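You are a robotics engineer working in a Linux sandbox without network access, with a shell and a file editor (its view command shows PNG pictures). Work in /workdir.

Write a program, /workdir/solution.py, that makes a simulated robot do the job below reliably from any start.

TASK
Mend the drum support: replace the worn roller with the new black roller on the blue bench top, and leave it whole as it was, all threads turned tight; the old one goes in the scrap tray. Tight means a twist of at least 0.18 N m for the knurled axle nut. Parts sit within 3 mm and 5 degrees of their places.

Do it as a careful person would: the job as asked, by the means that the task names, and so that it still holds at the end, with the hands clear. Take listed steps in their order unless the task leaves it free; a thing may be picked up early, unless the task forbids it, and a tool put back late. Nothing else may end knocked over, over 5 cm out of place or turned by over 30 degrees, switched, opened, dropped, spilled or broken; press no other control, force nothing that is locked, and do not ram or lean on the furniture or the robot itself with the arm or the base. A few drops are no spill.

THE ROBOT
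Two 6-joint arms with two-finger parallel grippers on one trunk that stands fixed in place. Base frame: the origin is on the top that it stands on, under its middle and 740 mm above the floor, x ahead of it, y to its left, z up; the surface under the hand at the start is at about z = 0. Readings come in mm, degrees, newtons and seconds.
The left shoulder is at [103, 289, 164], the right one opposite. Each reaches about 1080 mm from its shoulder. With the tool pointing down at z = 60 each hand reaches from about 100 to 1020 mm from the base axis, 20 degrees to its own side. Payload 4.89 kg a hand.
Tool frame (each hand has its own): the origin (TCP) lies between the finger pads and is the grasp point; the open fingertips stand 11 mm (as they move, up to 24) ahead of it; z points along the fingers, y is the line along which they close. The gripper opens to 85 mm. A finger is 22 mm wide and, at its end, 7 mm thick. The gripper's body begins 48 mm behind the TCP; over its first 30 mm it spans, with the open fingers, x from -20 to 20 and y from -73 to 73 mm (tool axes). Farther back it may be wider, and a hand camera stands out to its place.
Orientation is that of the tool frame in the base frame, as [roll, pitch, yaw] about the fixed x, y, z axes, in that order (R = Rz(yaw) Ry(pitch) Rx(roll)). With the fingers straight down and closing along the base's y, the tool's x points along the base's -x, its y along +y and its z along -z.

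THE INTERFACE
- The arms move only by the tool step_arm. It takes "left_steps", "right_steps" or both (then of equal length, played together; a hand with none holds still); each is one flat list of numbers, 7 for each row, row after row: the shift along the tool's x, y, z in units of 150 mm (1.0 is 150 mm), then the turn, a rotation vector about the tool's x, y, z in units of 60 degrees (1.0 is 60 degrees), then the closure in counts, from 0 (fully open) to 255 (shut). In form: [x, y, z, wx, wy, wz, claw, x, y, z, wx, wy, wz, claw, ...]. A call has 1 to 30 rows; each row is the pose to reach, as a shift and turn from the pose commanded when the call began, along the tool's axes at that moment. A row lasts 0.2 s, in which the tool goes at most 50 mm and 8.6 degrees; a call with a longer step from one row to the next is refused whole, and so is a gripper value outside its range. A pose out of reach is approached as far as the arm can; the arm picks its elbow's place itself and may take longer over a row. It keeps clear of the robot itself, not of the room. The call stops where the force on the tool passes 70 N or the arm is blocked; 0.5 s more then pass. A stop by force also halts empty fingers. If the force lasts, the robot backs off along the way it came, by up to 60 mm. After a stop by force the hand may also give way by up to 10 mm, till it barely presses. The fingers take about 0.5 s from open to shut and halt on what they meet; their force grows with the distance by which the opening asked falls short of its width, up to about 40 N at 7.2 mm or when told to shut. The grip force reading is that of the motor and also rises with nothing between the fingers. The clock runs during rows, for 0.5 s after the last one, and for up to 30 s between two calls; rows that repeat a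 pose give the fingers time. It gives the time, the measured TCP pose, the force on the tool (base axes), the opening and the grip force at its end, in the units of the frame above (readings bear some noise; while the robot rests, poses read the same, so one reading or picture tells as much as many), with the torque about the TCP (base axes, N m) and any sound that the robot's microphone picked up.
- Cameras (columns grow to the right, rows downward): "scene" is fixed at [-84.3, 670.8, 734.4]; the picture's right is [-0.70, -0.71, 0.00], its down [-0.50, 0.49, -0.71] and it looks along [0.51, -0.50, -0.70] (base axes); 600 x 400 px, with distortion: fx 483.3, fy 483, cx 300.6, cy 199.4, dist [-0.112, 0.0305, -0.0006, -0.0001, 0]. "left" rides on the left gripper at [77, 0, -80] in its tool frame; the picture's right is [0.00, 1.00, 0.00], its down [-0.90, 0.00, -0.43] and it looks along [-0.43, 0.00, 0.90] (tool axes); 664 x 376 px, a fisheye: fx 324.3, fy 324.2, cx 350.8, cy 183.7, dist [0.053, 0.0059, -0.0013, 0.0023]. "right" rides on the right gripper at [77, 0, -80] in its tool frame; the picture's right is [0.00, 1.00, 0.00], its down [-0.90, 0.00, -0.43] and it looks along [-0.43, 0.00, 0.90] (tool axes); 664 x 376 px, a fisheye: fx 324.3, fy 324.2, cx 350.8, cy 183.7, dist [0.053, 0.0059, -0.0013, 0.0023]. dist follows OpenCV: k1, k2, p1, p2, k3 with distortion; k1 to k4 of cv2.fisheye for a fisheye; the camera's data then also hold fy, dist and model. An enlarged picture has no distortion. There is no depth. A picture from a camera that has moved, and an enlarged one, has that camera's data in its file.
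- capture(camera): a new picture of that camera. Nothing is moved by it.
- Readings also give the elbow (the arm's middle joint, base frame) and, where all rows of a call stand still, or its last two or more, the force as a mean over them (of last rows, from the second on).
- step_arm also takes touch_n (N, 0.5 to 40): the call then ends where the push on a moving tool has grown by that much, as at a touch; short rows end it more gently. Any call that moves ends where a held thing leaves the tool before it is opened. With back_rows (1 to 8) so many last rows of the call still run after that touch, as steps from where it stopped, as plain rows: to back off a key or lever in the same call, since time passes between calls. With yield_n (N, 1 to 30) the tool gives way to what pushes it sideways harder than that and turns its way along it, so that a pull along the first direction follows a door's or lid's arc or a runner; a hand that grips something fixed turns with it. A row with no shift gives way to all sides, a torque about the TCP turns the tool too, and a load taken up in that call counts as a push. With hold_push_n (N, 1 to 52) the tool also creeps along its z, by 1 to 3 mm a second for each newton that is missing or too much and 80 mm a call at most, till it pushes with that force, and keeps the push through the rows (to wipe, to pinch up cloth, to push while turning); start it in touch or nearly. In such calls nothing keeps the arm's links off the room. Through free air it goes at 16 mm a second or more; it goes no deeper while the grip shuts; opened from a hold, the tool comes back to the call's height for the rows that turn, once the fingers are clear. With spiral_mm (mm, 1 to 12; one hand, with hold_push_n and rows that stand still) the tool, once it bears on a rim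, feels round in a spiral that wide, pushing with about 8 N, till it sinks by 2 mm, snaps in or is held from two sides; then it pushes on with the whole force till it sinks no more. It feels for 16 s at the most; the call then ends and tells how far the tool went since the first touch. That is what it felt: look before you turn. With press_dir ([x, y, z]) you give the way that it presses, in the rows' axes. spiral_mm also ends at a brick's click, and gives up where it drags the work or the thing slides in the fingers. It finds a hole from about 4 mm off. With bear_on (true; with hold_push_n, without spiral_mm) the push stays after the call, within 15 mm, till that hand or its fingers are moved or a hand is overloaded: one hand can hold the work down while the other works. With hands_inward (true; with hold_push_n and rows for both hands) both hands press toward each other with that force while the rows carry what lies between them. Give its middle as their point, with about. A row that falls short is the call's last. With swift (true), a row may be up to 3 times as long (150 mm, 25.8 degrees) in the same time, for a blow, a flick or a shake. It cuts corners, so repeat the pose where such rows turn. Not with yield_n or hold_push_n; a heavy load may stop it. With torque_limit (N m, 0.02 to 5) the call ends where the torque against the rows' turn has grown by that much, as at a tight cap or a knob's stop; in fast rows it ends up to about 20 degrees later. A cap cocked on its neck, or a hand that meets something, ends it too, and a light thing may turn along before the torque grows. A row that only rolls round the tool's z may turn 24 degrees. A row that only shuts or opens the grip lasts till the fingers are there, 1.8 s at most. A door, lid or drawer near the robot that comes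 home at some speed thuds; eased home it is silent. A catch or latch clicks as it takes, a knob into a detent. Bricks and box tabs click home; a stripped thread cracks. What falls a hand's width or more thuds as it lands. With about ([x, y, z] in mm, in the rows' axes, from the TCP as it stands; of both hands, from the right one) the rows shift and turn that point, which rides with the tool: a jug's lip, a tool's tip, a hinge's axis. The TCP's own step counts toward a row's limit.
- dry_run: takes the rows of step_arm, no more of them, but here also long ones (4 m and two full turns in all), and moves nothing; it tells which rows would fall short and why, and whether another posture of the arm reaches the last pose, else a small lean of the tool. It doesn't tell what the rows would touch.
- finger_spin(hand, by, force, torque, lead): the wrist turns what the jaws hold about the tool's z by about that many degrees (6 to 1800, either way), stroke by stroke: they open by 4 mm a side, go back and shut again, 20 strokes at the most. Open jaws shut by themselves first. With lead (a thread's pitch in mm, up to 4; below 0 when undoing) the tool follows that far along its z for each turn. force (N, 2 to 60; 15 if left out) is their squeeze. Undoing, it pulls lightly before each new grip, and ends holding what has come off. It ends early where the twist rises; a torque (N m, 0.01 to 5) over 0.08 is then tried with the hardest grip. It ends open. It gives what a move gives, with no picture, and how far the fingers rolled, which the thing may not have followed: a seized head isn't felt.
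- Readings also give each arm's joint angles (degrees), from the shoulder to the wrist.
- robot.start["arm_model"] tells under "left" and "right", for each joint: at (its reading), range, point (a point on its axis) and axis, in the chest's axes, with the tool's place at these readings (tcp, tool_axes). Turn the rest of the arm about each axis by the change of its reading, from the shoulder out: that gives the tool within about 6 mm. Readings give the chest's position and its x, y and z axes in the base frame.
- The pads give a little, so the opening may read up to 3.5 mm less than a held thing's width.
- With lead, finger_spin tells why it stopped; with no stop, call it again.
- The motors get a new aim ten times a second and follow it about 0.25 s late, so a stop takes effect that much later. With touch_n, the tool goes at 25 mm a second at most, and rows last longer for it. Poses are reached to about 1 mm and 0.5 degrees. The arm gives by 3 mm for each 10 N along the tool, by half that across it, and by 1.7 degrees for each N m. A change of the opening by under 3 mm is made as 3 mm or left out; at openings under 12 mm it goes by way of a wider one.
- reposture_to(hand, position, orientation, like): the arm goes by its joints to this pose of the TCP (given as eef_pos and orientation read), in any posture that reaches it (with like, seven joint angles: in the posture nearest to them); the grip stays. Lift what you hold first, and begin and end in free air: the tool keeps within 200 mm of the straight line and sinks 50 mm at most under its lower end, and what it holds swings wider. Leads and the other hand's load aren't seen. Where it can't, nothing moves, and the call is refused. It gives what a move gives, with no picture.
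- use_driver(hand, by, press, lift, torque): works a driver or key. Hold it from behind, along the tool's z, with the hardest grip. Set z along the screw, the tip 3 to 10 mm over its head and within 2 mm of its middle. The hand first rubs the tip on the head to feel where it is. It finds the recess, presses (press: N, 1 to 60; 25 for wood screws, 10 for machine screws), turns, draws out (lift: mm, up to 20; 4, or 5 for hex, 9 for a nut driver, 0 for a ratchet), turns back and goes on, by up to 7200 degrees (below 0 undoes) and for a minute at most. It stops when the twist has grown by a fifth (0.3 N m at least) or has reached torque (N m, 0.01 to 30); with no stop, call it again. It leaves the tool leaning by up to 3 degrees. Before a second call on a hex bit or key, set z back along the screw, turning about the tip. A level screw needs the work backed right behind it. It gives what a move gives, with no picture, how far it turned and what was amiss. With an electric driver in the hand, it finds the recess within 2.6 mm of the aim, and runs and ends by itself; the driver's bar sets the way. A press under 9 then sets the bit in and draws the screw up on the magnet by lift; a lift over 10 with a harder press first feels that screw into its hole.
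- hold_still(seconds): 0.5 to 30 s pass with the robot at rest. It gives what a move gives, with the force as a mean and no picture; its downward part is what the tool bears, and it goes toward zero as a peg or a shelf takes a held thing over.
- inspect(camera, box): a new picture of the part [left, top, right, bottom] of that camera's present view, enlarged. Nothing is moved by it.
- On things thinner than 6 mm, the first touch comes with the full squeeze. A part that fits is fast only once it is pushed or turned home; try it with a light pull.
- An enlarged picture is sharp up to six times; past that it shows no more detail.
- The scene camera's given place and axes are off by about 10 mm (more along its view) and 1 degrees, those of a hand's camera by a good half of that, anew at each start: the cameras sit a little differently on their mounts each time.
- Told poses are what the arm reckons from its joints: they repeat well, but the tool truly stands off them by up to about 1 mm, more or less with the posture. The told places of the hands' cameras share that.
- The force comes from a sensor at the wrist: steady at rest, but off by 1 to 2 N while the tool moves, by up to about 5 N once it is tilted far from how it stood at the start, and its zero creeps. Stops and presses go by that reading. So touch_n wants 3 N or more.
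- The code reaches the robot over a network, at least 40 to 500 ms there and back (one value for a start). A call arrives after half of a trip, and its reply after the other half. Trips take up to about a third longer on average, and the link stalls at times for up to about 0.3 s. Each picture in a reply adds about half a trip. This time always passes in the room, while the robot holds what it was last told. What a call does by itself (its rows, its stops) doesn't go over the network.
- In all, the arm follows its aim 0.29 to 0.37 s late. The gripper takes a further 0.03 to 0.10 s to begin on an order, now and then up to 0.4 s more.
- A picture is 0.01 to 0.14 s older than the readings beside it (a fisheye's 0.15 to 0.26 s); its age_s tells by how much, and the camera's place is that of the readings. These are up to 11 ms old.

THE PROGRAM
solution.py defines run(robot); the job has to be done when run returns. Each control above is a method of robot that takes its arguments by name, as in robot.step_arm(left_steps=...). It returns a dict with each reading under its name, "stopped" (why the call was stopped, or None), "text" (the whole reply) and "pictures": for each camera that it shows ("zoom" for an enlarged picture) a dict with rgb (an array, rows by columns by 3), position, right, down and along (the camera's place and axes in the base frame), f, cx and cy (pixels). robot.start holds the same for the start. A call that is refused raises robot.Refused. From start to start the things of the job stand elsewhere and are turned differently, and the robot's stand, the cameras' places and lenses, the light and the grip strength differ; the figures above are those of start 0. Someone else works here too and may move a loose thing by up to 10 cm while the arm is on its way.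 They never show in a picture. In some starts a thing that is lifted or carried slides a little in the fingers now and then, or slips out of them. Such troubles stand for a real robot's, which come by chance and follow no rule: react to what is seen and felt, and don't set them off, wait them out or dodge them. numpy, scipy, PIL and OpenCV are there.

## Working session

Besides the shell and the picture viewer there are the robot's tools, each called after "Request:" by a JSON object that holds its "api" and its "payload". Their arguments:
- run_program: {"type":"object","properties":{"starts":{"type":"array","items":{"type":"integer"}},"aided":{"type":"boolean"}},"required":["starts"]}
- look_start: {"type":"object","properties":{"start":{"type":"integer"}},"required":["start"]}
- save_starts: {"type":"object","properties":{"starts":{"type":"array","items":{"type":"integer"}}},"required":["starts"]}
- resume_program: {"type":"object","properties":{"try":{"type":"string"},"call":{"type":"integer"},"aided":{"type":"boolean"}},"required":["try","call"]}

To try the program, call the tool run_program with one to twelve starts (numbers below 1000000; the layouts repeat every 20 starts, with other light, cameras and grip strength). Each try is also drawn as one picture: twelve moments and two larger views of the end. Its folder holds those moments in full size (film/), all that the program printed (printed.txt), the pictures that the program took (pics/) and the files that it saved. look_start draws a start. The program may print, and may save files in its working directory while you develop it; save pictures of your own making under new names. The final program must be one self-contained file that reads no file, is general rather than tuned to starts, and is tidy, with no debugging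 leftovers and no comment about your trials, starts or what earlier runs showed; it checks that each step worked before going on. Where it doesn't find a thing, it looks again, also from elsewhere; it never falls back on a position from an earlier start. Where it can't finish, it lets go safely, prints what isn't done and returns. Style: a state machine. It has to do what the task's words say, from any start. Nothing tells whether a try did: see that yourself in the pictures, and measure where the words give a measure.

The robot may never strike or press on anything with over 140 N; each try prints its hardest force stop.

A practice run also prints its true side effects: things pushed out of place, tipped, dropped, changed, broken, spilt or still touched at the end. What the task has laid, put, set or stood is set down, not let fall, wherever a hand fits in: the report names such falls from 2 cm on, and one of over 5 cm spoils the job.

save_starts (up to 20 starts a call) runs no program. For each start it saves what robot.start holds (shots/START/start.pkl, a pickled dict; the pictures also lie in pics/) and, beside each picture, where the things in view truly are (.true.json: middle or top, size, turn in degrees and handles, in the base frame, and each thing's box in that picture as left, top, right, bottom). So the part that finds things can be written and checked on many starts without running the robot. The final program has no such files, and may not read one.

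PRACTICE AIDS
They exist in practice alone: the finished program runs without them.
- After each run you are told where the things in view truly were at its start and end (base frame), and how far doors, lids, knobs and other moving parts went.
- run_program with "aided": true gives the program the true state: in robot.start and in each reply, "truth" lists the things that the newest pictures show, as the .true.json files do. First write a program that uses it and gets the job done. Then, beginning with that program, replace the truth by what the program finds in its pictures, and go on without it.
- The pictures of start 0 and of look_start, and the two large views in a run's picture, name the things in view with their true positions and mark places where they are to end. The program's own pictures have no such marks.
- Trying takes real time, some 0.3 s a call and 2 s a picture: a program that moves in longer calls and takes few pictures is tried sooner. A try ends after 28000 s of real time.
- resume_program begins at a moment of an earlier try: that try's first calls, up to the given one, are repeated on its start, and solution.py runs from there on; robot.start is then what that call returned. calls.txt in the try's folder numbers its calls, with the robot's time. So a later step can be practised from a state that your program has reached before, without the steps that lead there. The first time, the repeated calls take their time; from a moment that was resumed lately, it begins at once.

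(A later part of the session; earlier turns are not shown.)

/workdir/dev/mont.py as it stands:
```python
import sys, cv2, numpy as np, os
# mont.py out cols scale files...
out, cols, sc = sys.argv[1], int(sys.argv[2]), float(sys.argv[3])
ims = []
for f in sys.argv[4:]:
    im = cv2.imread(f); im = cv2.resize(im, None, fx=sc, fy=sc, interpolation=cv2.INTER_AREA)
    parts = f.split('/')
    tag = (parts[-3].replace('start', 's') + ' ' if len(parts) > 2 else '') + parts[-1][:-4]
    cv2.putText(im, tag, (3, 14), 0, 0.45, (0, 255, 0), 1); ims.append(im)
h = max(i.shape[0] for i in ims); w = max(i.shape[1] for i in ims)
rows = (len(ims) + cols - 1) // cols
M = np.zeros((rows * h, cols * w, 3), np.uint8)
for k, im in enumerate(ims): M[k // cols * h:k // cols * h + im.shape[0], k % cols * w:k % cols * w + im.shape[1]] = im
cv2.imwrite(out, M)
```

```bash
cd /workdir; cat runs/005_start1/printed.txt | cut -c1-900 | head -5
```

```text
{'stopped': None, 'text': "left hand would fall short: row 2 (row 2: the arm would meet the robot's body; short by 11.0 mm and 0.0 degrees; no clear posture reaches the last pose from here; it does with the tool turned by [0.0, 15.0, 0.0] degrees about the base axes)", 'left hand would fall short': "row 2 (row 2: the arm would meet the robot's body; short by 11.0 mm and 0.0 degrees; no clear posture reaches the last pose from here; it does with the tool turned by [0.0, 15.0, 0.0] degrees about the base axes)", 'pictures': {}}
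{'stopped': None, 'text': 'every row is in reach', 'every row is in reach': '', 'pictures': {}}
{'stopped': None, 'text': 'right hand would fall short: row 3 (row 3: the arm would meet the other arm; short by 103.0 mm and 0.0 degrees; no clear posture reaches the last pose from here; it does with the tool turned by [0.0, 15.0, 0.0] degrees about the base axes)', 'right hand would fall short': 'row 3 (row 3: the arm would meet the other arm; short by 103.0 mm and 0.0 degrees; no clear posture reaches the last pose from here; it does with the tool turned by [0.0, 15.0, 0.0] degrees about the base axes)', 'pictures': {}}
  400  b b b b b b . . .
  350  b b b b b . . . .
```

```bash
cd /workdir/dev; cat > base.py <<'EOF'
import math, pickle, time
import numpy as np, cv2
from scipy.spatial.transform import Rotation as Rot

def down(yaw=0.0, tilt=0.0):
    return (Rot.from_euler('z', yaw, degrees=True) * Rot.from_matrix(np.diag([-1., 1, -1])) * Rot.from_euler('y', tilt, degrees=True))

class Arm:
    def __init__(s, robot, side):
        s.r, s.side = robot, side
        s.last = robot.start
        s.claw = 0
        s.sync()
    def sync(s): s.cp, s.cR = s.p, s.R
    @property
    def p(s): return np.array(s.last[s.side + '_eef_pos'], float)
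    @property
    def R(s): return Rot.from_euler('xyz', s.last[s.side + '_orientation'], degrees=True)
    @property
    def f(s): return np.array(s.last[s.side + '_ft_force'], float)
    @property
    def gap(s): return s.last[s.side + '_finger_gap']
    @property
    def j6(s): return s.last[s.side + '_joint angles'][6]
    def call(s, rows, **kw):
        s.last = s.r.step_arm(**{s.side + '_steps': [float(v) for r in rows for v in r]}, **kw)
        r = np.array(rows[-1], float)
        s.cp, s.cR = s.cp + s.cR.apply(r[:3] * 150), s.cR * Rot.from_rotvec(np.radians(r[3:6] * 60))
        if s.last['stopped'] or 'short by' in s.last['text'] or 'hold_push_n' in kw or 'yield_n' in kw: s.sync()
        return s.last
    def move(s, p=None, R=None, claw=None, step=40., hold=1, **kw):
        p = s.cp if p is None else np.array(p, float)
        R = s.cR if R is None else R
        if claw is not None: s.claw = claw
        while True:
            d = s.cR.inv().apply(p - s.cp)
            w = np.degrees((s.cR.inv() * R).as_rotvec())
            n = max(1, math.ceil(np.linalg.norm(d) / step), math.ceil(np.linalg.norm(w) / 8.0))
            m = min(n, 30 - hold)
            rows = [[*(d * k / n / 150), *(w * k / n / 60), s.claw] for k in range(1, m + 1)]
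            rows += [rows[-1]] * hold
            s.call(rows, **kw)
            if m == n or s.last['stopped']: return s.last
    def roll(s, deg, dz=0., rate=23., **kw):
        n = math.ceil(abs(deg) / rate)
        return s.call([[0, 0, dz * k / n / 150, 0, 0, deg * k / n / 60, s.claw] for k in range(1, n + 1)], **kw)
    def grip(s, claw, n=1):
        s.claw = claw
        return s.call([[0, 0, 0, 0, 0, 0, claw]] * n)
    def show(s, tag=''):
        l = s.last
        print(tag, 't', l['time'], 'p', l[s.side + '_eef_pos'], 'e', np.round(s.p - s.cp, 1), 'o', l[s.side + '_orientation'], 'F', l[s.side + '_ft_force'], 'T', l[s.side + '_wrist_torque'], 'gap', s.gap, 'gf', l[s.side + '_grasp_force'], 'j6', s.j6, l['stopped'] or '', extra(l))
def truth(robot, cam='left', names=None, box=None):
    r = robot.inspect(camera=cam, box=box) if box else robot.capture(camera=cam)
    print('    ', '; '.join('%s %s y%d t%d' % (t['name'].split()[-1], [int(v) for v in t['centre']], t['yaw'], t.get('tilt')) for t in r.get('truth', [])
        if t['name'] not in ('leaflet', 'drum scrap', 'scrap tray') and not (abs(t['centre'][1] - OTHER[1]) < 5 and abs(t['centre'][0] - OTHER[0]) < 5)))
    return r
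def extra(r):
    return ' | '.join(l for l in r['text'].split('\n') if not l.startswith(('left_', 'right_', 'chest', 'time', 'left joints', 'right joints', 'stopped')))
def claw_for(gap): return float(np.clip(255 * (85 - gap) / 85 , 0, 255))
OTHER = (252, -10)
EOF
cat > e5.py <<'EOF'
def run(robot):
    L = Arm(robot, 'left')
    A = np.array([252., 150, 0])
    up = lambda z, P=A: P + [0, 0, z]
    D = down(0)
    HB = [250, 150, 450, 350]
    def put(P, z, opening):
        L.move(up(135, P), D); L.move(up(z + 5, P), D)
        L.move(up(z - 5, P), D, touch_n=3, step=1.5); L.show('down')
        L.grip(claw_for(opening)); L.move(up(80, P), D); truth(robot, box=[270, 120, 430, 280]); L.move(up(135, P), D)
    L.move([300, 300, 380], D)
    L.move(up(140), D, claw=claw_for(36)); L.show('above')
    L.move(up(97), D); L.show('at cap')
    L.grip(255); L.show('gripped')
    L.move(up(107), D, step=2); L.show('pulled')
    L.move(up(135), D)
    put(np.array([150., 140, 0]), 26, 36)
    L.move(up(135), D, claw=claw_for(42))
    L.roll(L.j6 + 165); L.show('wound')
    L.move(up(79)); L.show('at nut')
    t0 = time.time()
    for i in range(7):
        L.grip(255); L.show('grip')
        L.roll(-330, dz=-1.25 * 330 / 360); L.show('turned')
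        if i == 6: break
        L.grip(claw_for(42))
        L.roll(330); L.show('back')
        if i % 2: truth(robot)
    print('real', time.time() - t0)
    L.move(L.cp + [0, 0, 3], step=1); L.show('lift'); truth(robot)
    L.move(L.cp + [0, 0, 3], step=1); L.show('lift')
EOF
cat base.py e5.py > ../solution.py
```

```text
(no output)
```

Request:
{"api": "run_program", "payload": {"starts": [0], "aided": true}}

```text
start 0: the program ran to its end; ended at 102 s after 48 calls; force stops 0; side effects: drum nut1 is still touched; picture: runs/006_start0/film.png
truly, at the start (base frame, mm): black roller middle [327.0, 314.0, 13.0], turned -157.0 degrees; keeper ring middle [252.0, 150.0, 48.0], turned -90.0 degrees; black roller middle [252.0, -10.0, 29.0], turned -90.0 degrees; keeper ring middle [252.0, -10.0, 48.0], turned -90.0 degrees; knurled axle nut middle [252.0, 150.0, 60.0], turned -90.0 degrees; fluff cap middle [252.0, 150.0, 79.0], turned -90.0 degrees; knurled axle nut middle [252.0, -10.0, 60.0], turned -90.0 degrees; fluff cap middle [252.0, -10.0, 79.0], turned -90.0 degrees; worn roller middle [252.0, 150.0, 29.0], turned -90.0 degrees; drum scrap top [158.0, -222.0, 4.0], turned -60.0 degrees; leaflet middle [510.0, 183.0, 133.0], turned -89.0 degrees
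truly, at the end (base frame, mm): black roller middle [327.0, 314.0, 13.0], turned -157.0 degrees; keeper ring middle [251.0, 150.0, 48.0], turned -90.0 degrees; black roller middle [252.0, -10.0, 29.0], turned -90.0 degrees; keeper ring middle [252.0, -10.0, 48.0], turned -90.0 degrees; knurled axle nut middle [251.0, 150.0, 74.0], turned 59.0 degrees; fluff cap middle [150.0, 140.0, 9.0], turned -90.0 degrees; knurled axle nut middle [252.0, -10.0, 60.0], turned -90.0 degrees; fluff cap middle [252.0, -10.0, 79.0], turned -90.0 degrees; worn roller middle [251.0, 150.0, 29.0], turned -90.0 degrees; drum scrap top [158.0, -222.0, 4.0], turned -60.0 degrees; drum support bracket middle [253.0, 70.0, 40.0], turned -90.0 degrees; leaflet middle [510.0, 183.0, 133.0], turned -89.0 degrees; scrap tray middle [158.0, -222.0, 14.0], turned -60.0 degrees
, 0.0] gap 42.0 gf 0.0 j6 -164.7  
grip t 61.2 p [252.2, 149.9, 82.1] e [ 0.2 -0.1 -0.3] o [-179.8, 0.3, -15.6] F [0.2, 2.4, 0.8] T [0.04, -0.08, -0.01] gap 28.9 gf 40.8 j6 -164.8  
turned t 65.3 p [252.0, 150.0, 83.3] e [ 0.   0.  -0.3] o [179.9, 0.0, -45.6] F [0.7, 0.5, 0.2] T [-0.06, 0.06, -0.04] gap 28.9 gf 39.6 j6 165.0  
back t 70.5 p [251.9, 149.4, 83.7] e [-0.1 -0.6  0.1] o [-179.8, 0.2, -15.5] F [0.1, 0.0, 0.5] T [0.01, 0.02, -0.01] gap 42.0 gf 0.1 j6 -164.6  
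     roller [327, 314, 13] y-157 t0; ring [251, 150, 48] y-90 t0; nut [251, 150, 65] y149 t0; cap [150, 140, 9] y-90 t0; roller [251, 150, 29] y-90 t0; bracket [254, 70, 40] y-90 t0
grip t 72.2 p [252.1, 149.9, 83.7] e [ 0.1 -0.1  0.1] o [-179.6, 0.2, -15.5] F [0.5, 2.5, 0.6] T [0.05, -0.02, 0.0] gap 28.9 gf 40.3 j6 -164.5  
turned t 76.1 p [252.1, 149.9, 84.7] e [ 0.1 -0.1 -0. ] o [179.9, 0.0, -45.9] F [0.4, 0.6, 0.4] T [-0.01, 0.0, -0.04] gap 28.9 gf 40.1 j6 164.8  
back t 81.3 p [252.0, 149.5, 84.4] e [ 0.  -0.5 -0.3] o [-179.7, 0.1, -15.8] F [0.2, -0.1, 0.3] T [0.01, 0.04, -0.01] gap 42.0 gf 0.1 j6 -164.8  
grip t 82.6 p [252.1, 149.9, 84.5] e [ 0.1 -0.1 -0.2] o [-179.6, 0.1, -15.8] F [0.6, 2.1, 0.9] T [0.06, -0.05, -0.01] gap 28.9 gf 39.5 j6 -164.8  
turned t 86.8 p [252.2, 149.8, 85.5] e [ 0.2 -0.2 -0.4] o [179.9, 0.1, -45.6] F [-0.1, 0.1, 0.1] T [0.03, -0.03, -0.03] gap 28.9 gf 40.0 j6 165.1  
back t 92.1 p [252.1, 149.4, 85.3] e [ 0.1 -0.6 -0.6] o [-179.7, 0.1, -15.6] F [-0.2, -0.3, 0.2] T [0.04, -0.02, 0.0] gap 42.0 gf 0.1 j6 -164.6  
     roller [327, 314, 13] y-157 t0; ring [251, 150, 48] y-90 t0; nut [251, 150, 67] y89 t0; cap [150, 140, 9] y-90 t0; roller [251, 150, 29] y-90 t0; bracket [254, 70, 40] y-90 t0
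grip t 93.8 p [252.2, 149.8, 85.4] e [ 0.2 -0.2 -0.5] o [-179.6, 0.1, -15.6] F [0.3, 2.2, 0.8] T [0.06, -0.01, 0.0] gap 28.9 gf 39.5 j6 -164.6  
turned t 97.8 p [251.8, 149.6, 86.1] e [-0.2 -0.4 -0.9] o [179.9, 0.2, -45.7] F [0.0, 0.0, 0.3] T [0.02, 0.0, 0.01] gap 28.9 gf 40.3 j6 165.1  
real 111.18644952774048
lift t 99.8 p [252.0, 149.8, 89.3] e [ 0.  -0.2 -0.7] o [179.9, 0.2, -45.6] F [-0.2, 0.1, 0.1] T [-0.02, -0.04, 0.0] gap 28.9 gf 39.6 j6 165.1  
     roller [327, 314, 13] y-157 t0; ring [251, 150, 48] y-90 t0; nut [251, 150, 71] y59 t1; cap [150, 140, 9] y-90 t0; roller [251, 150, 29] y-90 t0; bracket [253, 70, 40] y-90 t0
lift t 102.0 p [252.0, 149.7, 92.2] e [ 0.  -0.3 -0.8] o [179.9, 0.2, -45.6] F [0.2, 0.4, 0.1] T [-0.07, 0.02, -0.02] gap 28.9 gf 39.7 j6 165.1
```

```bash
cd /workdir; cat runs/006_start0/printed.txt | cut -c1-260 | head -24
```

```text
above t 4.7 p [251.5, 150.4, 140.3] e [-0.5  0.4  0.3] o [-179.9, 0.1, -179.9] F [0.1, 0.2, 0.8] T [-0.04, 0.03, 0.0] gap 35.9 gf 0.0 j6 30.8  
at cap t 6.2 p [252.3, 150.2, 97.8] e [0.3 0.2 0.8] o [-179.9, 0.1, -179.9] F [0.1, 0.3, 0.5] T [-0.05, 0.03, 0.01] gap 35.9 gf 0.1 j6 30.8  
gripped t 7.6 p [252.3, 150.2, 97.8] e [0.3 0.2 0.8] o [-179.9, 0.1, -179.9] F [0.1, -0.1, 0.2] T [0.01, 0.02, 0.0] gap 18.1 gf 39.9 j6 30.8  heard: pop
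pulled t 9.7 p [252.0, 149.9, 107.3] e [ 0.  -0.1  0.3] o [-179.9, 0.1, -179.9] F [-0.1, -0.1, 0.1] T [-0.01, -0.01, 0.0] gap 18.1 gf 39.3 j6 30.8  
down t 16.3 p [150.1, 140.0, 27.3] e [0. 0. 0.] o [-179.8, 0.1, -179.9] F [0.1, -0.3, 0.4] T [0.02, 0.01, 0.0] gap 18.1 gf 39.7 j6 45.2 stopped in row 5 (left hand): the force on the tool changed by as much as was asked; the commanded pose now lies on the row'
     roller [327, 314, 13] y-157 t0; ring [252, 150, 48] y-90 t0; nut [252, 150, 60] y-90 t0; cap [150, 140, 9] y-90 t0; roller [252, 150, 29] y-90 t0; bracket [254, 70, 40] y-90 t0
wound t 25.4 p [252.1, 149.0, 134.8] e [ 0.1 -1.  -0.2] o [-179.7, 0.2, -15.7] F [-0.4, -0.1, 0.3] T [-0.01, -0.05, 0.0] gap 42.0 gf 0.0 j6 -164.6  
at nut t 26.9 p [251.6, 149.4, 78.8] e [-0.4 -0.6 -0.2] o [-179.7, 0.3, -15.6] F [0.1, -0.5, 0.4] T [0.08, 0.02, 0.0] gap 42.0 gf 0.0 j6 -164.5  
grip t 28.2 p [251.6, 150.1, 79.2] e [-0.4  0.1  0.2] o [-179.5, 0.3, -15.5] F [-0.5, 2.3, 1.4] T [0.12, 0.0, 0.01] gap 28.9 gf 39.7 j6 -164.5  
turned t 32.1 p [251.7, 150.5, 80.4] e [-0.3  0.5  0.3] o [179.9, 0.0, -45.7] F [-2.4, 2.7, 1.5] T [0.03, 0.0, -0.02] gap 28.9 gf 40.1 j6 164.9  
back t 37.4 p [252.2, 149.2, 79.9] e [ 0.2 -0.8 -0.2] o [-179.7, 0.1, -15.5] F [-0.2, -0.1, 0.1] T [0.0, -0.03, 0.01] gap 42.0 gf 0.2 j6 -164.5  
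grip t 39.3 p [252.3, 149.8, 80.0] e [ 0.3 -0.2 -0.1] o [-179.7, 0.1, -15.5] F [2.2, 4.3, 1.0] T [-0.18, 0.04, 0.01] gap 28.9 gf 39.3 j6 -164.6  
turned t 43.2 p [252.4, 149.8, 81.1] e [ 0.4 -0.2 -0.2] o [179.8, 0.0, -45.9] F [0.6, 0.6, 0.6] T [-0.01, -0.03, -0.03] gap 28.9 gf 39.3 j6 164.8  
back t 48.4 p [252.2, 149.4, 81.6] e [ 0.2 -0.6  0.3] o [-179.7, 0.1, -15.7] F [-0.3, -0.1, 0.2] T [0.01, -0.05, 0.0] gap 42.0 gf 0.0 j6 -164.7  
     roller [327, 314, 13] y-157 t0; ring [251, 150, 48] y-90 t0; nut [251, 150, 62] y-151 t0; cap [150, 140, 9] y-90 t0; roller [251, 150, 29] y-90 t0; bracket [254, 70, 40] y-90 t0
grip t 50.7 p [252.3, 150.0, 81.4] e [0.3 0.  0.1] o [-179.7, 0.1, -15.6] F [-0.1, -0.1, 0.4] T [0.02, -0.03, 0.01] gap 28.9 gf 39.4 j6 -164.7  
turned t 54.6 p [252.2, 149.8, 82.4] e [ 0.2 -0.2 -0. ] o [179.9, 0.0, -45.9] F [0.4, 0.2, 0.4] T [0.04, -0.02, -0.03] gap 28.9 gf 39.8 j6 164.7  
back t 59.8 p [252.1, 149.5, 82.0] e [ 0.1 -0.5 -0.4] o [180.0, 0.4, -15.5] F [-0.2, 0.2, 0.3] T [-0.03, -0.04, 0.0] gap 42.0 gf 0.0 j6 -164.7  
grip t 61.2 p [252.2, 149.9, 82.1] e [ 0.2 -0.1 -0.3] o [-179.8, 0.3, -15.6] F [0.2, 2.4, 0.8] T [0.04, -0.08, -0.01] gap 28.9 gf 40.8 j6 -164.8  
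turned t 65.3 p [252.0, 150.0, 83.3] e [ 0.   0.  -0.3] o [179.9, 0.0, -45.6] F [0.7, 0.5, 0.2] T [-0.06, 0.06, -0.04] gap 28.9 gf 39.6 j6 165.0  
back t 70.5 p [251.9, 149.4, 83.7] e [-0.1 -0.6  0.1] o [-179.8, 0.2, -15.5] F [0.1, 0.0, 0.5] T [0.01, 0.02, -0.01] gap 42.0 gf 0.1 j6 -164.6  
     roller [327, 314, 13] y-157 t0; ring [251, 150, 48] y-90 t0; nut [251, 150, 65] y149 t0; cap [150, 140, 9] y-90 t0; roller [251, 150, 29] y-90 t0; bracket [254, 70, 40] y-90 t0
grip t 72.2 p [252.1, 149.9, 83.7] e [ 0.1 -0.1  0.1] o [-179.6, 0.2, -15.5] F [0.5, 2.5, 0.6] T [0.05, -0.02, 0.0] gap 28.9 gf 40.3 j6 -164.5  
turned t 76.1 p [252.1, 149.9, 84.7] e [ 0.1 -0.1 -0. ] o [179.9, 0.0, -45.9] F [0.4, 0.6, 0.4] T [-0.01, 0.0, -0.04] gap 28.9 gf 40.1 j6 164.8  
```

```bash
cd /workdir; grep "^down" runs/006_start0/printed.txt | cut -c150-; cd dev; cat > e6.py <<'EOF'
def run(robot):
    L = Arm(robot, 'left'); L.last = robot.hold_still(seconds=0.5); L.sync(); L.claw = 255
    A = np.array([251.6, 150, 0])
    up = lambda z, P=A: P + [0, 0, z]
    D = down(0)
    HB = [250, 150, 450, 350]
    def put(P, z, opening):
        L.move(up(135, P), D); L.move(up(z + 5, P), D)
        L.move(up(z - 5, P), D, touch_n=3, step=1.5); L.show('down')
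        L.grip(claw_for(opening)); L.move(up(80, P), D); truth(robot, box=[270, 120, 430, 280]); L.move(up(135, P), D)
    L.move(up(135), step=10); L.roll(L.j6 - 31); L.move(up(135), D); truth(robot, box=HB)
    PN, PR, PW = np.array([150., 70, 0]), np.array([230., -100, 0]) * 0 + [340, 160, 0], np.array([340., 60, 0])
    put(PN, 27, 44)
    L.move(up(135), D, claw=claw_for(46)); truth(robot, box=[270, 110, 430, 270])
    L.move(up(68.5), D); L.grip(255); L.show('ring')
    L.move(up(75), D, step=2); L.show('ring up'); L.move(up(135), D, step=15); L.show(); truth(robot, box=HB)
    put(PR, 24.5, 46)
    L.move(up(135), D, claw=claw_for(72)); truth(robot, box=[270, 110, 430, 270])
    L.move(up(44), D); L.grip(255); L.show('roller')
    L.move(up(50), D, step=2); L.show('roller up'); L.move(up(135), D, step=15); L.show(); truth(robot, box=HB)
    put(PW, 28, 72)
    N = np.array([327., 314, 0])
    L.move(up(135), D); truth(robot, box=[270, 110, 430, 270])
    L.move(up(135, N), D); L.move(up(80, N), D); truth(robot, box=[250, 100, 450, 300])
    L.move(up(28, N), D); L.grip(255); L.show('new'); L.move(up(135, N), D); truth(robot, box=HB)
    L.move(up(135), D); L.move(up(112), D); truth(robot, box=HB); L.show('over')
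EOF
cat base.py e6.py > ../solution.py
```

```text
w 5 (left hand): the force on the tool changed by as much as was asked; the commanded pose now lies on the row's line, as far along as the tool got 
```

Request:
{"api": "resume_program", "payload": {"try": "006_start0", "call": 48, "aided": true}}

```text
start 0: the program ran to its end; ended at 176 s after 52 calls; force stops 0; side effects: drum roller1 is still touched; picture: runs/007_start0/film.png
truly, at the start (base frame, mm): black roller middle [327.0, 314.0, 13.0], turned -157.0 degrees; keeper ring middle [252.0, 150.0, 48.0], turned -90.0 degrees; black roller middle [252.0, -10.0, 29.0], turned -90.0 degrees; keeper ring middle [252.0, -10.0, 48.0], turned -90.0 degrees; knurled axle nut middle [252.0, 150.0, 60.0], turned -90.0 degrees; fluff cap middle [252.0, 150.0, 79.0], turned -90.0 degrees; knurled axle nut middle [252.0, -10.0, 60.0], turned -90.0 degrees; fluff cap middle [252.0, -10.0, 79.0], turned -90.0 degrees; worn roller middle [252.0, 150.0, 29.0], turned -90.0 degrees; drum scrap top [158.0, -222.0, 4.0], turned -60.0 degrees; leaflet middle [510.0, 183.0, 133.0], turned -89.0 degrees
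truly, at the end (base frame, mm): black roller middle [252.0, 150.0, 97.0], turned -157.0 degrees; keeper ring middle [340.0, 159.0, 5.0], turned -90.0 degrees; black roller middle [252.0, -10.0, 29.0], turned -90.0 degrees; keeper ring middle [252.0, -10.0, 48.0], turned -90.0 degrees; knurled axle nut middle [150.0, 71.0, 8.0], turned -75.0 degrees; fluff cap middle [150.0, 140.0, 9.0], turned -90.0 degrees; knurled axle nut middle [252.0, -10.0, 60.0], turned -90.0 degrees; fluff cap middle [252.0, -10.0, 79.0], turned -90.0 degrees; worn roller middle [339.0, 60.0, 13.0], turned -90.0 degrees; drum scrap top [158.0, -222.0, 4.0], turned -60.0 degrees; drum support bracket middle [253.0, 70.0, 40.0], turned -90.0 degrees; leaflet middle [510.0, 183.0, 133.0], turned -89.0 degrees; scrap tray middle [158.0, -222.0, 14.0], turned -60.0 degrees
s line, as far along as the tool got 
     roller [327, 314, 13] y-157 t0; ring [340, 159, 5] y-90 t0; nut [150, 71, 8] y-75 t0; cap [150, 140, 9] y-90 t0; roller [251, 150, 29] y-90 t0; bracket [253, 70, 40] y-90 t0
     roller [327, 314, 13] y-157 t0; ring [340, 159, 5] y-90 t0; nut [150, 71, 8] y-75 t0; cap [150, 140, 9] y-90 t0; roller [251, 150, 29] y-90 t0; bracket [253, 70, 40] y-90 t0
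roller t 145.4 p [251.2, 150.1, 44.8] e [-0.4  0.1  0.8] o [-179.9, -0.3, 179.6] F [-0.3, 0.1, 0.8] T [0.01, -0.01, 0.01] gap 56.0 gf 40.0 j6 30.2  
roller up t 147.1 p [251.9, 150.5, 50.4] e [0.3 0.5 0.4] o [-179.9, -0.2, 179.6] F [-0.1, -0.2, -0.1] T [0.01, -0.02, -0.02] gap 56.0 gf 39.5 j6 30.1  
 t 149.4 p [251.8, 150.2, 135.3] e [0.2 0.2 0.3] o [-179.9, -0.3, 179.6] F [0.1, -0.4, -0.4] T [0.03, 0.0, -0.02] gap 56.0 gf 39.6 j6 30.1  
     roller [327, 314, 13] y-157 t0; ring [340, 159, 5] y-90 t0; nut [150, 71, 8] y-75 t0; cap [150, 140, 9] y-90 t0; roller [251, 150, 120] y-90 t1; bracket [253, 70, 40] y-90 t0
down t 155.3 p [339.8, 60.1, 29.2] e [0. 0. 0.] o [-179.9, -0.3, 179.6] F [-0.1, -0.3, 1.1] T [0.09, 0.0, 0.01] gap 56.0 gf 39.9 j6 34.6 stopped in row 5 (left hand): the force on the tool changed by as much as was asked; the commanded pose now lies on the row's line, as far along as the tool got 
     roller [327, 314, 13] y-157 t0; ring [340, 159, 5] y-90 t0; nut [150, 71, 8] y-75 t0; cap [150, 140, 9] y-90 t0; roller [339, 60, 13] y-90 t0; bracket [253, 70, 40] y-90 t0
     roller [327, 314, 13] y-157 t0; ring [340, 159, 5] y-90 t0; nut [150, 71, 8] y-75 t0; cap [150, 140, 9] y-90 t0; roller [339, 60, 13] y-90 t0; bracket [253, 70, 40] y-90 t0
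     roller [327, 314, 13] y-157 t0; ring [340, 159, 5] y-90 t0; nut [150, 71, 8] y-75 t0; cap [150, 140, 9] y-90 t0; roller [339, 60, 13] y-90 t0; bracket [253, 70, 40] y-90 t0
new t 169.8 p [325.9, 313.8, 28.4] e [-1.1 -0.2  0.4] o [179.8, 0.2, -179.9] F [-0.1, -0.4, 0.4] T [0.03, -0.02, 0.0] gap 56.0 gf 40.0 j6 -5.8  
     roller [327, 313, 120] y-157 t0; ring [340, 159, 5] y-90 t0; nut [150, 71, 8] y-75 t0; cap [150, 140, 9] y-90 t0; roller [339, 60, 13] y-90 t0; bracket [253, 70, 40] y-90 t0
     roller [252, 150, 97] y-157 t0; ring [340, 159, 5] y-90 t0; nut [150, 71, 8] y-75 t0; cap [150, 140, 9] y-90 t0; roller [339, 60, 13] y-90 t0; bracket [253, 70, 40] y-90 t0
over t 175.3 p [251.1, 149.4, 112.3] e [-0.5 -0.6  0.3] o [179.9, 0.2, -179.9] F [0.2, -0.1, 0.2] T [-0.01, 0.03, 0.02] gap 56.0 gf 40.3 j6 31.2
```

```bash
cd /workdir; cat runs/007_start0/printed.txt | cut -c1-200 | head -5; python3 dev/mont.py tmp/m.png 4 0.6 $(ls runs/007_start0/pics/*zoom.png)
```

```text
     roller [327, 314, 13] y-157 t0; ring [251, 150, 48] y-90 t0; nut [251, 150, 117] y-75 t1; cap [150, 140, 9] y-90 t0; roller [251, 150, 29] y-90 t0; bracket [253, 70, 40] y-90 t0
down t 114.9 p [150.8, 70.5, 26.2] e [0. 0. 0.] o [179.9, -0.2, -179.9] F [-0.1, 0.0, 1.1] T [-0.02, -0.05, 0.0] gap 28.9 gf 40.0 j6 53.7 stopped in row 7 (left hand): the force on the tool changed by
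     roller [327, 314, 13] y-157 t0; ring [251, 150, 48] y-90 t0; nut [150, 71, 8] y-75 t0; cap [150, 140, 9] y-90 t0; roller [251, 150, 29] y-90 t0; bracket [253, 70, 40] y-90 t0
     roller [327, 314, 13] y-157 t0; ring [251, 150, 48] y-90 t0; nut [150, 71, 8] y-75 t0; cap [150, 140, 9] y-90 t0; roller [251, 150, 29] y-90 t0; bracket [253, 70, 40] y-90 t0
ring t 125.5 p [250.6, 149.7, 69.6] e [-1.  -0.3  1.1] o [180.0, 0.4, -179.9] F [0.5, -0.4, 0.8] T [0.05, 0.05, -0.01] gap 31.9 gf 39.8 j6 31.2  
```

View /workdir/tmp/m.png

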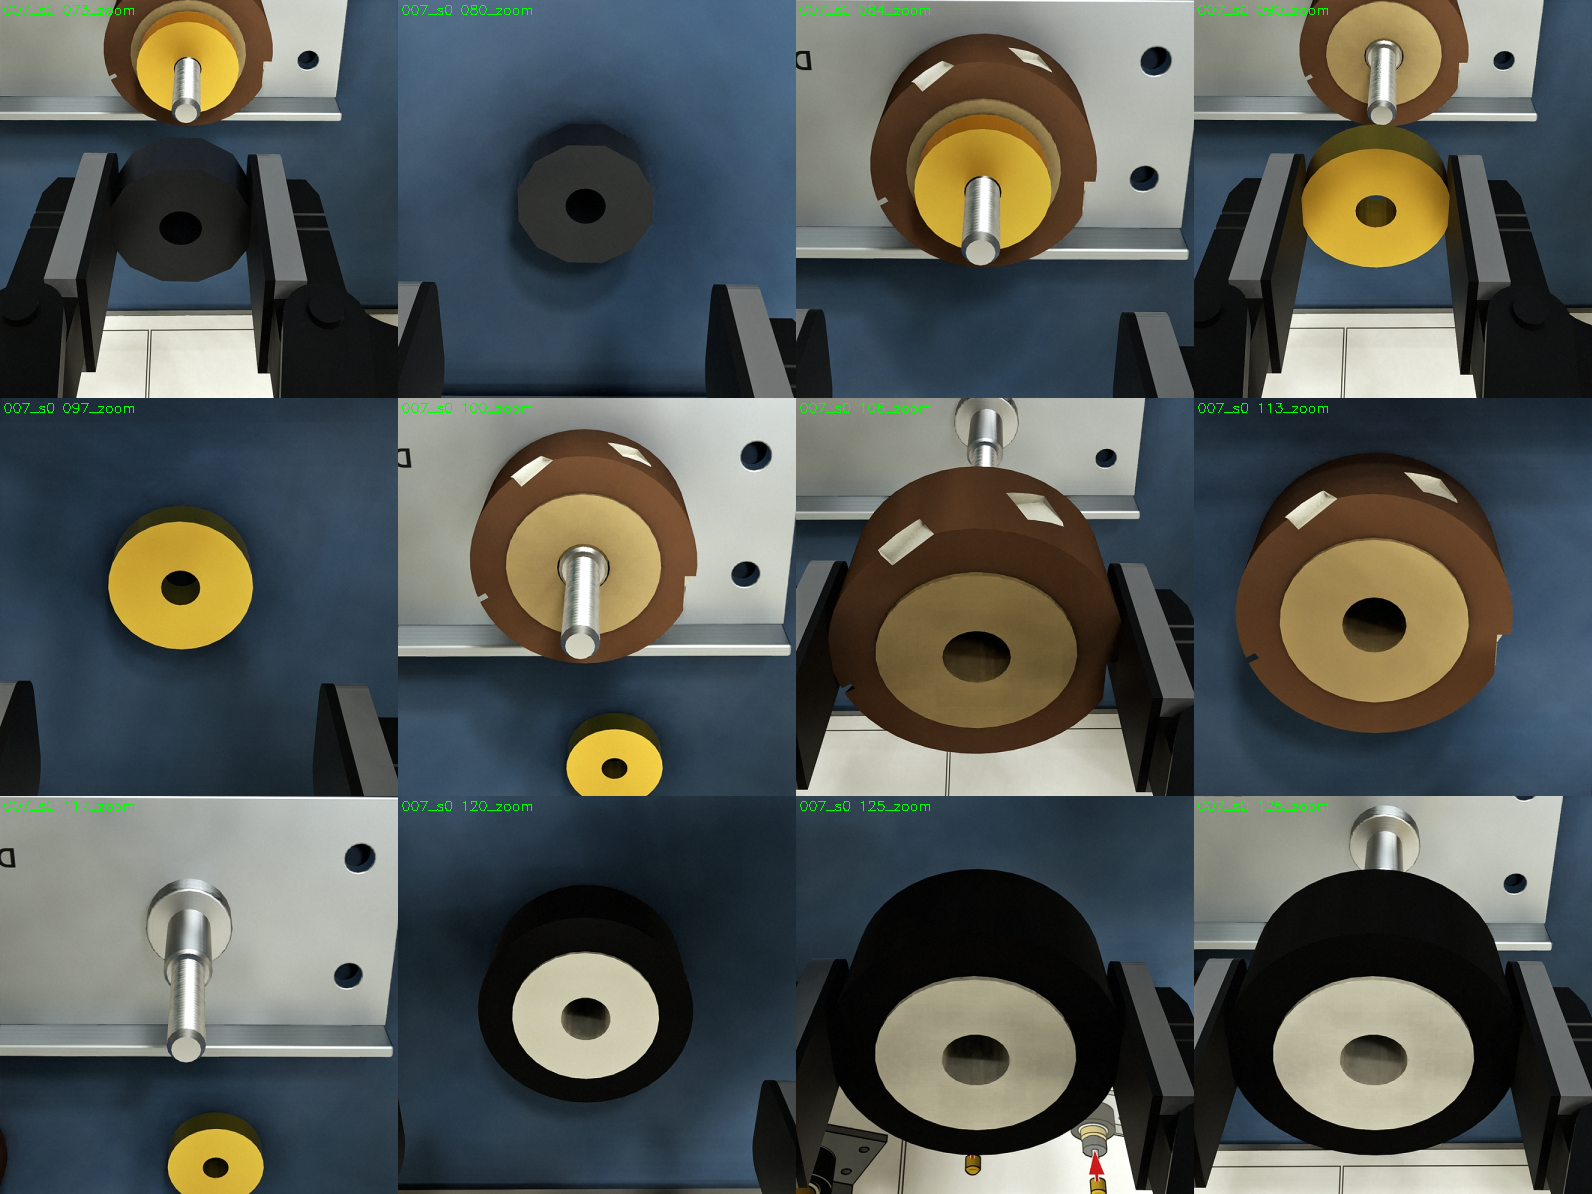

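```bash
cd /workdir/dev; sed -i "s/l\['stopped'\] or '', extra(l))/(l['stopped'] or '')[:100].replace('the force on the tool changed by as much as was asked; the commanded pose no', 'TOUCH'), extra(l))/" base.py; cat > e7.py <<'EOF'
def run(robot):
    L = Arm(robot, 'left'); L.last = robot.hold_still(seconds=0.5); L.sync(); L.claw = 255
    A = np.array([251.6, 150, 0])
    up = lambda z, P=A: P + [0, 0, z]
    D = down(0)
    HB = [250, 150, 450, 350]
    PN, PR, PC = np.array([150.3, 70.6, 0]), np.array([339.6, 159.4, 0]), np.array([150., 140, 0])
    L.move(up(112), D)
    L.move(up(36), D, touch_n=5, step=4); L.show('roller on')
    L.grip(claw_for(72)); L.move(up(135), D); truth(robot, box=[270, 110, 430, 270])
    L.move(up(135, PR), D, claw=claw_for(46)); L.move(up(25.5, PR), D); L.grip(255); L.show('ring')
    L.move(up(135, PR), D); L.move(up(135), D);  L.move(up(110), D); truth(robot, box=HB)
    L.move(up(62), D, touch_n=5, step=4); L.show('ring on')
    L.grip(claw_for(46)); L.move(up(135), D); truth(robot, box=[270, 110, 430, 270])
    L.move(up(135, PN), D, claw=claw_for(44)); L.move(up(27, PN), D); L.grip(255); L.show('nut')
    L.move(up(135, PN), D); L.move(up(135), D); L.roll(L.j6 - 165); L.move(up(112)); truth(robot, box=HB)
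    L.move(up(80), touch_n=5, step=3); L.show('nut on'); truth(robot)
    for i in range(5):
        if i: L.grip(255)
        L.roll(330, dz=1.25 * 330 / 360, torque_limit=0.15); L.show('turned')
        if L.last['stopped']: break
        L.grip(claw_for(42))
        L.roll(-330); L.show('back')
        truth(robot)
EOF
cat base.py e7.py > ../solution.py
```

```text
(no output)
```

Request:
{"api": "resume_program", "payload": {"try": "007_start0", "call": 100, "aided": true}}

```text
start 0: the program ran to its end; ended at 271 s after 51 calls; force stops 0; side effects: none; picture: runs/008_start0/film.png
truly, at the start (base frame, mm): black roller middle [327.0, 314.0, 13.0], turned -157.0 degrees; keeper ring middle [252.0, 150.0, 48.0], turned -90.0 degrees; black roller middle [252.0, -10.0, 29.0], turned -90.0 degrees; keeper ring middle [252.0, -10.0, 48.0], turned -90.0 degrees; knurled axle nut middle [252.0, 150.0, 60.0], turned -90.0 degrees; fluff cap middle [252.0, 150.0, 79.0], turned -90.0 degrees; knurled axle nut middle [252.0, -10.0, 60.0], turned -90.0 degrees; fluff cap middle [252.0, -10.0, 79.0], turned -90.0 degrees; worn roller middle [252.0, 150.0, 29.0], turned -90.0 degrees; drum scrap top [158.0, -222.0, 4.0], turned -60.0 degrees; leaflet middle [510.0, 183.0, 133.0], turned -89.0 degrees
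truly, at the end (base frame, mm): black roller middle [250.0, 150.0, 29.0], turned -157.0 degrees; keeper ring middle [315.0, 189.0, 5.0], turned -29.0 degrees; black roller middle [252.0, -10.0, 29.0], turned -90.0 degrees; keeper ring middle [252.0, -10.0, 48.0], turned -90.0 degrees; knurled axle nut middle [250.0, 150.0, 62.0], turned -152.0 degrees; fluff cap middle [150.0, 140.0, 9.0], turned -90.0 degrees; knurled axle nut middle [252.0, -10.0, 60.0], turned -90.0 degrees; fluff cap middle [252.0, -10.0, 79.0], turned -90.0 degrees; worn roller middle [339.0, 60.0, 13.0], turned -90.0 degrees; drum scrap top [158.0, -222.0, 4.0], turned -60.0 degrees; drum support bracket middle [253.0, 70.0, 40.0], turned -90.0 degrees; leaflet middle [510.0, 183.0, 133.0], turned -89.0 degrees; scrap tray middle [158.0, -222.0, 14.0], turned -60.0 degrees
 t0; nut [251, 150, 67] y58 t0; cap [150, 140, 9] y-90 t0; roller [339, 60, 13] y-90 t0; bracket [253, 70, 40] y-90 t0
turned t 220.5 p [252.0, 150.0, 85.4] e [0.4 0.7 0. ] o [-179.8, -0.3, -16.1] F [2.5, 2.8, -0.2] T [-0.24, -0.06, 0.01] gap 28.9 gf 39.6 j6 -165.2  
back t 225.8 p [251.4, 149.1, 85.3] e [-0.2 -0.2 -0.1] o [-180.0, 0.0, -46.4] F [0.0, -0.3, 0.4] T [0.04, 0.01, -0.01] gap 42.0 gf 0.1 j6 164.6  
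     roller [251, 150, 29] y-157 t0; ring [315, 189, 5] y-29 t0; nut [251, 150, 66] y88 t0; cap [150, 140, 9] y-90 t0; roller [339, 60, 13] y-90 t0; bracket [253, 70, 40] y-90 t0
turned t 231.3 p [252.5, 149.9, 84.0] e [ 0.9  0.6 -0.2] o [-179.8, -0.3, -16.6] F [1.7, 2.8, 0.3] T [-0.25, -0.14, 0.03] gap 28.9 gf 39.4 j6 -165.6  
back t 237.0 p [251.5, 149.2, 83.8] e [-0.1 -0.1 -0.4] o [-179.9, 0.0, -46.4] F [-0.1, -0.1, 0.3] T [0.0, -0.01, 0.01] gap 42.0 gf 0.1 j6 164.5  
     roller [251, 150, 29] y-157 t0; ring [315, 189, 5] y-29 t0; nut [251, 150, 65] y118 t0; cap [150, 140, 9] y-90 t0; roller [339, 60, 13] y-90 t0; bracket [253, 70, 40] y-90 t0
turned t 242.6 p [251.8, 149.8, 82.8] e [ 0.2  0.5 -0.3] o [-179.8, -0.3, -16.4] F [2.2, 2.7, 0.5] T [-0.19, -0.03, 0.01] gap 28.9 gf 39.8 j6 -165.5  
back t 247.8 p [251.2, 149.3, 83.3] e [-0.4 -0.   0.2] o [-179.8, 0.3, -46.4] F [0.4, 0.1, 0.2] T [-0.04, 0.04, 0.0] gap 42.0 gf 0.1 j6 164.7  
     roller [251, 150, 29] y-157 t0; ring [315, 189, 5] y-29 t0; nut [251, 150, 64] y148 t0; cap [150, 140, 9] y-90 t0; roller [339, 60, 13] y-90 t0; bracket [253, 70, 40] y-90 t0
turned t 253.5 p [251.6, 149.7, 82.3] e [-0.   0.4  0.4] o [-179.8, -0.2, -16.4] F [1.6, 4.0, 0.3] T [-0.22, -0.11, 0.02] gap 28.9 gf 39.5 j6 -165.4  
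back t 259.1 p [251.1, 149.4, 81.9] e [-0.5  0.1 -0. ] o [180.0, 0.0, -46.2] F [-0.1, -0.4, 0.1] T [0.04, -0.01, -0.01] gap 42.0 gf 0.0 j6 164.6  
     roller [251, 150, 29] y-157 t0; ring [315, 189, 5] y-29 t0; nut [251, 150, 63] y178 t0; cap [150, 140, 9] y-90 t0; roller [339, 60, 13] y-90 t0; bracket [253, 70, 40] y-90 t0
turned t 264.9 p [251.1, 150.0, 80.6] e [-0.5  0.7 -0.2] o [-179.9, -0.2, -15.9] F [-2.5, 3.3, 1.8] T [-0.05, -0.02, 0.01] gap 28.9 gf 39.3 j6 -165.0  
back t 270.5 p [251.6, 149.7, 80.8] e [-0.   0.4  0. ] o [-179.8, 0.2, -46.2] F [0.1, 0.3, 0.2] T [-0.06, 0.01, 0.0] gap 42.0 gf 0.1 j6 164.9  
     roller [250, 150, 29] y-157 t0; ring [315, 189, 5] y-29 t0; nut [250, 150, 62] y-152 t0; cap [150, 140, 9] y-90 t0; roller [339, 60, 13] y-90 t0; bracket [253, 70, 40] y-90 t0
```

```bash
cd /workdir; tail -3 runs/007_start0/calls.txt; cat runs/008_start0/printed.txt | cut -c1-260 | head -9
```

```text
98 174.1 s step_arm
99 175.3 s step_arm
100 175.6 s inspect
roller on t 181.4 p [251.5, 149.6, 71.5] e [0. 0. 0.] o [179.9, 0.1, -179.9] F [-1.3, 0.4, 1.2] T [0.01, 0.02, 0.0] gap 56.0 gf 39.9 j6 31.1 stopped in row 12 (left hand): the force on the tool changed by as much as was asked; the commanded  
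     roller [251, 150, 29] y-157 t0; ring [340, 159, 5] y-90 t0; nut [150, 71, 8] y-75 t0; cap [150, 140, 9] y-90 t0; roller [339, 60, 13] y-90 t0; bracket [253, 70, 40] y-90 t0
ring t 190.2 p [338.5, 159.7, 25.4] e [-1.1  0.3 -0.1] o [-179.8, -0.2, -179.9] F [0.0, 0.1, 0.7] T [-0.02, -0.01, 0.0] gap 31.9 gf 39.5 j6 22.4  
     roller [251, 150, 29] y-157 t0; ring [253, 151, 89] y-90 t0; nut [150, 71, 8] y-75 t0; cap [150, 140, 9] y-90 t0; roller [339, 60, 13] y-90 t0; bracket [253, 70, 40] y-90 t0
ring on t 196.7 p [251.8, 151.1, 104.4] e [0. 0. 0.] o [-179.7, -0.2, -179.9] F [0.3, -0.2, 1.0] T [-0.02, -0.01, -0.01] gap 31.9 gf 40.2 j6 30.5 stopped in row 4 (left hand): the force on the tool changed by as much as was asked; the commanded p 
     roller [251, 150, 29] y-157 t0; ring [315, 189, 5] y-29 t0; nut [150, 71, 8] y-75 t0; cap [150, 140, 9] y-90 t0; roller [339, 60, 13] y-90 t0; bracket [253, 70, 40] y-90 t0
nut t 205.3 p [149.9, 70.6, 26.8] e [-0.4  0.  -0.2] o [179.9, 0.1, -179.9] F [0.1, 0.0, 0.3] T [-0.03, 0.01, -0.02] gap 28.9 gf 39.6 j6 53.9  
     roller [251, 150, 29] y-157 t0; ring [315, 189, 5] y-29 t0; nut [250, 150, 93] y58 t0; cap [150, 140, 9] y-90 t0; roller [339, 60, 13] y-90 t0; bracket [253, 70, 40] y-90 t0
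nut on t 215.8 p [251.6, 149.3, 86.5] e [0. 0. 0.] o [-179.9, 0.0, -46.5] F [-0.1, 0.0, 1.6] T [0.0, -0.01, -0.01] gap 28.9 gf 39.4 j6 164.4 stopped in row 11 (left hand): the force on the tool changed by as much as was asked; the commanded  
```

```bash
cd /workdir/dev; cat > e8.py <<'EOF'
def run(robot):
    L = Arm(robot, 'left'); L.last = robot.hold_still(seconds=0.5); L.sync()
    L.grip(255)
    L.roll(330, dz=1.25 * 330 / 360, torque_limit=0.12); L.show('turned')
    L.grip(claw_for(42))
    L.roll(L.j6 - 165); L.show('back'); truth(robot)
    L.grip(255); L.show('grip')
    L.roll(300, dz=1.25 * 300 / 360, rate=10, torque_limit=0.1); L.show('turned'); truth(robot)
    for i in range(14):
        L.call([[0, 0, 0, 0, 0, 4 / 60, 255]] * 3); L.show('+4')
        if i % 4 == 3: truth(robot)
    truth(robot)
EOF
cat base.py e8.py > ../solution.py; tail -1 ../runs/008_start0/calls.txt
```

```text
151 270.8 s capture
```

Request:
{"api": "resume_program", "payload": {"try": "008_start0", "call": 151, "aided": true}}

```text
start 0: the program ran to its end; ended at 312 s after 27 calls; force stops 0; side effects: drum nut1 is still touched; picture: runs/009_start0/film.png
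truly, at the start (base frame, mm): black roller middle [327.0, 314.0, 13.0], turned -157.0 degrees; keeper ring middle [252.0, 150.0, 48.0], turned -90.0 degrees; black roller middle [252.0, -10.0, 29.0], turned -90.0 degrees; keeper ring middle [252.0, -10.0, 48.0], turned -90.0 degrees; knurled axle nut middle [252.0, 150.0, 60.0], turned -90.0 degrees; fluff cap middle [252.0, 150.0, 79.0], turned -90.0 degrees; knurled axle nut middle [252.0, -10.0, 60.0], turned -90.0 degrees; fluff cap middle [252.0, -10.0, 79.0], turned -90.0 degrees; worn roller middle [252.0, 150.0, 29.0], turned -90.0 degrees; drum scrap top [158.0, -222.0, 4.0], turned -60.0 degrees; leaflet middle [510.0, 183.0, 133.0], turned -89.0 degrees
truly, at the end (base frame, mm): black roller middle [250.0, 150.0, 29.0], turned -157.0 degrees; keeper ring middle [315.0, 189.0, 5.0], turned -29.0 degrees; black roller middle [252.0, -10.0, 29.0], turned -90.0 degrees; keeper ring middle [252.0, -10.0, 48.0], turned -90.0 degrees; knurled axle nut middle [250.0, 150.0, 60.0], turned 56.0 degrees; fluff cap middle [150.0, 140.0, 9.0], turned -90.0 degrees; knurled axle nut middle [252.0, -10.0, 60.0], turned -90.0 degrees; fluff cap middle [252.0, -10.0, 79.0], turned -90.0 degrees; worn roller middle [339.0, 60.0, 13.0], turned -90.0 degrees; drum scrap top [158.0, -222.0, 4.0], turned -60.0 degrees; drum support bracket middle [253.0, 70.0, 40.0], turned -90.0 degrees; leaflet middle [510.0, 183.0, 133.0], turned -89.0 degrees; scrap tray middle [158.0, -222.0, 14.0], turned -60.0 degrees
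1, -0.4, 0.3] T [0.02, 0.02, 0.22] gap 28.9 gf 39.4 j6 -7.5  
+4 t 294.1 p [250.7, 150.4, 79.3] e [0.1 0.  0. ] o [179.8, 0.1, 137.7] F [0.2, -0.4, 0.4] T [0.03, 0.01, 0.22] gap 28.9 gf 39.7 j6 -11.4  
+4 t 295.6 p [250.7, 150.5, 79.3] e [0.1 0.1 0. ] o [179.8, 0.1, 133.7] F [-0.2, -0.2, 0.3] T [-0.01, -0.03, 0.24] gap 28.9 gf 39.2 j6 -15.4  
     roller [250, 150, 29] y-157 t0; ring [315, 189, 5] y-29 t0; nut [250, 150, 60] y59 t0; cap [150, 140, 9] y-90 t0; roller [339, 60, 13] y-90 t0; bracket [253, 70, 40] y-90 t0
+4 t 297.5 p [250.7, 150.5, 79.3] e [0.1 0.1 0. ] o [179.8, 0.1, 130.3] F [0.4, -0.4, 0.4] T [-0.02, -0.03, 0.4] gap 29.3 gf 39.4 j6 -18.8  
+4 t 299.0 p [250.7, 150.5, 79.2] e [ 0.1  0.1 -0.1] o [179.8, 0.1, 126.5] F [0.3, -0.3, 0.5] T [-0.03, 0.03, 0.68] gap 29.6 gf 39.5 j6 -22.6  
+4 t 300.5 p [250.7, 150.6, 79.2] e [ 0.1  0.2 -0.1] o [179.7, 0.2, 122.1] F [-0.3, -0.4, 0.4] T [-0.03, 0.01, 0.47] gap 29.6 gf 40.3 j6 -27.0  
+4 t 302.0 p [250.7, 150.6, 79.2] e [ 0.1  0.2 -0.1] o [179.7, 0.2, 118.2] F [0.1, 0.1, 0.4] T [-0.06, 0.03, 0.35] gap 30.0 gf 39.5 j6 -30.9  
     roller [250, 150, 29] y-157 t0; ring [315, 189, 5] y-29 t0; nut [250, 150, 60] y56 t0; cap [150, 140, 9] y-90 t0; roller [339, 60, 13] y-90 t0; bracket [253, 70, 40] y-90 t0
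+4 t 303.9 p [250.8, 150.6, 79.1] e [ 0.2  0.2 -0.2] o [179.9, -0.1, 114.0] F [0.6, -0.1, 0.3] T [-0.02, 0.15, 0.32] gap 30.0 gf 39.7 j6 -35.2  
+4 t 305.4 p [250.9, 150.7, 79.1] e [ 0.3  0.3 -0.2] o [-180.0, -0.1, 109.8] F [0.4, -0.1, 0.5] T [-0.02, 0.04, 0.25] gap 29.6 gf 39.6 j6 -39.5  
+4 t 306.9 p [250.9, 150.7, 79.1] e [ 0.3  0.3 -0.2] o [-179.9, -0.1, 105.6] F [0.4, 0.0, 0.6] T [0.0, 0.02, 0.12] gap 29.3 gf 39.7 j6 -43.7  
+4 t 308.3 p [250.9, 150.8, 79.2] e [ 0.3  0.4 -0.1] o [179.9, -0.1, 102.1] F [-0.2, -0.4, 0.1] T [0.04, -0.02, 0.34] gap 28.9 gf 39.8 j6 -47.0  
     roller [250, 150, 29] y-157 t0; ring [315, 189, 5] y-29 t0; nut [250, 150, 60] y56 t0; cap [150, 140, 9] y-90 t0; roller [339, 60, 13] y-90 t0; bracket [253, 70, 40] y-90 t0
+4 t 310.2 p [250.9, 150.8, 79.1] e [ 0.3  0.4 -0.2] o [179.8, -0.1, 98.5] F [-0.8, -0.2, 0.9] T [0.05, -0.08, 0.5] gap 29.3 gf 39.8 j6 -50.7  
+4 t 311.7 p [251.0, 150.4, 79.1] e [ 0.4  0.  -0.2] o [179.8, -0.3, 94.4] F [2.5, 1.2, 0.5] T [0.03, 0.01, 0.55] gap 29.6 gf 40.3 j6 -54.6  
     roller [250, 150, 29] y-157 t0; ring [315, 189, 5] y-29 t0; nut [250, 150, 60] y56 t0; cap [150, 140, 9] y-90 t0; roller [339, 60, 13] y-90 t0; bracket [253, 70, 40] y-90 t0
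```

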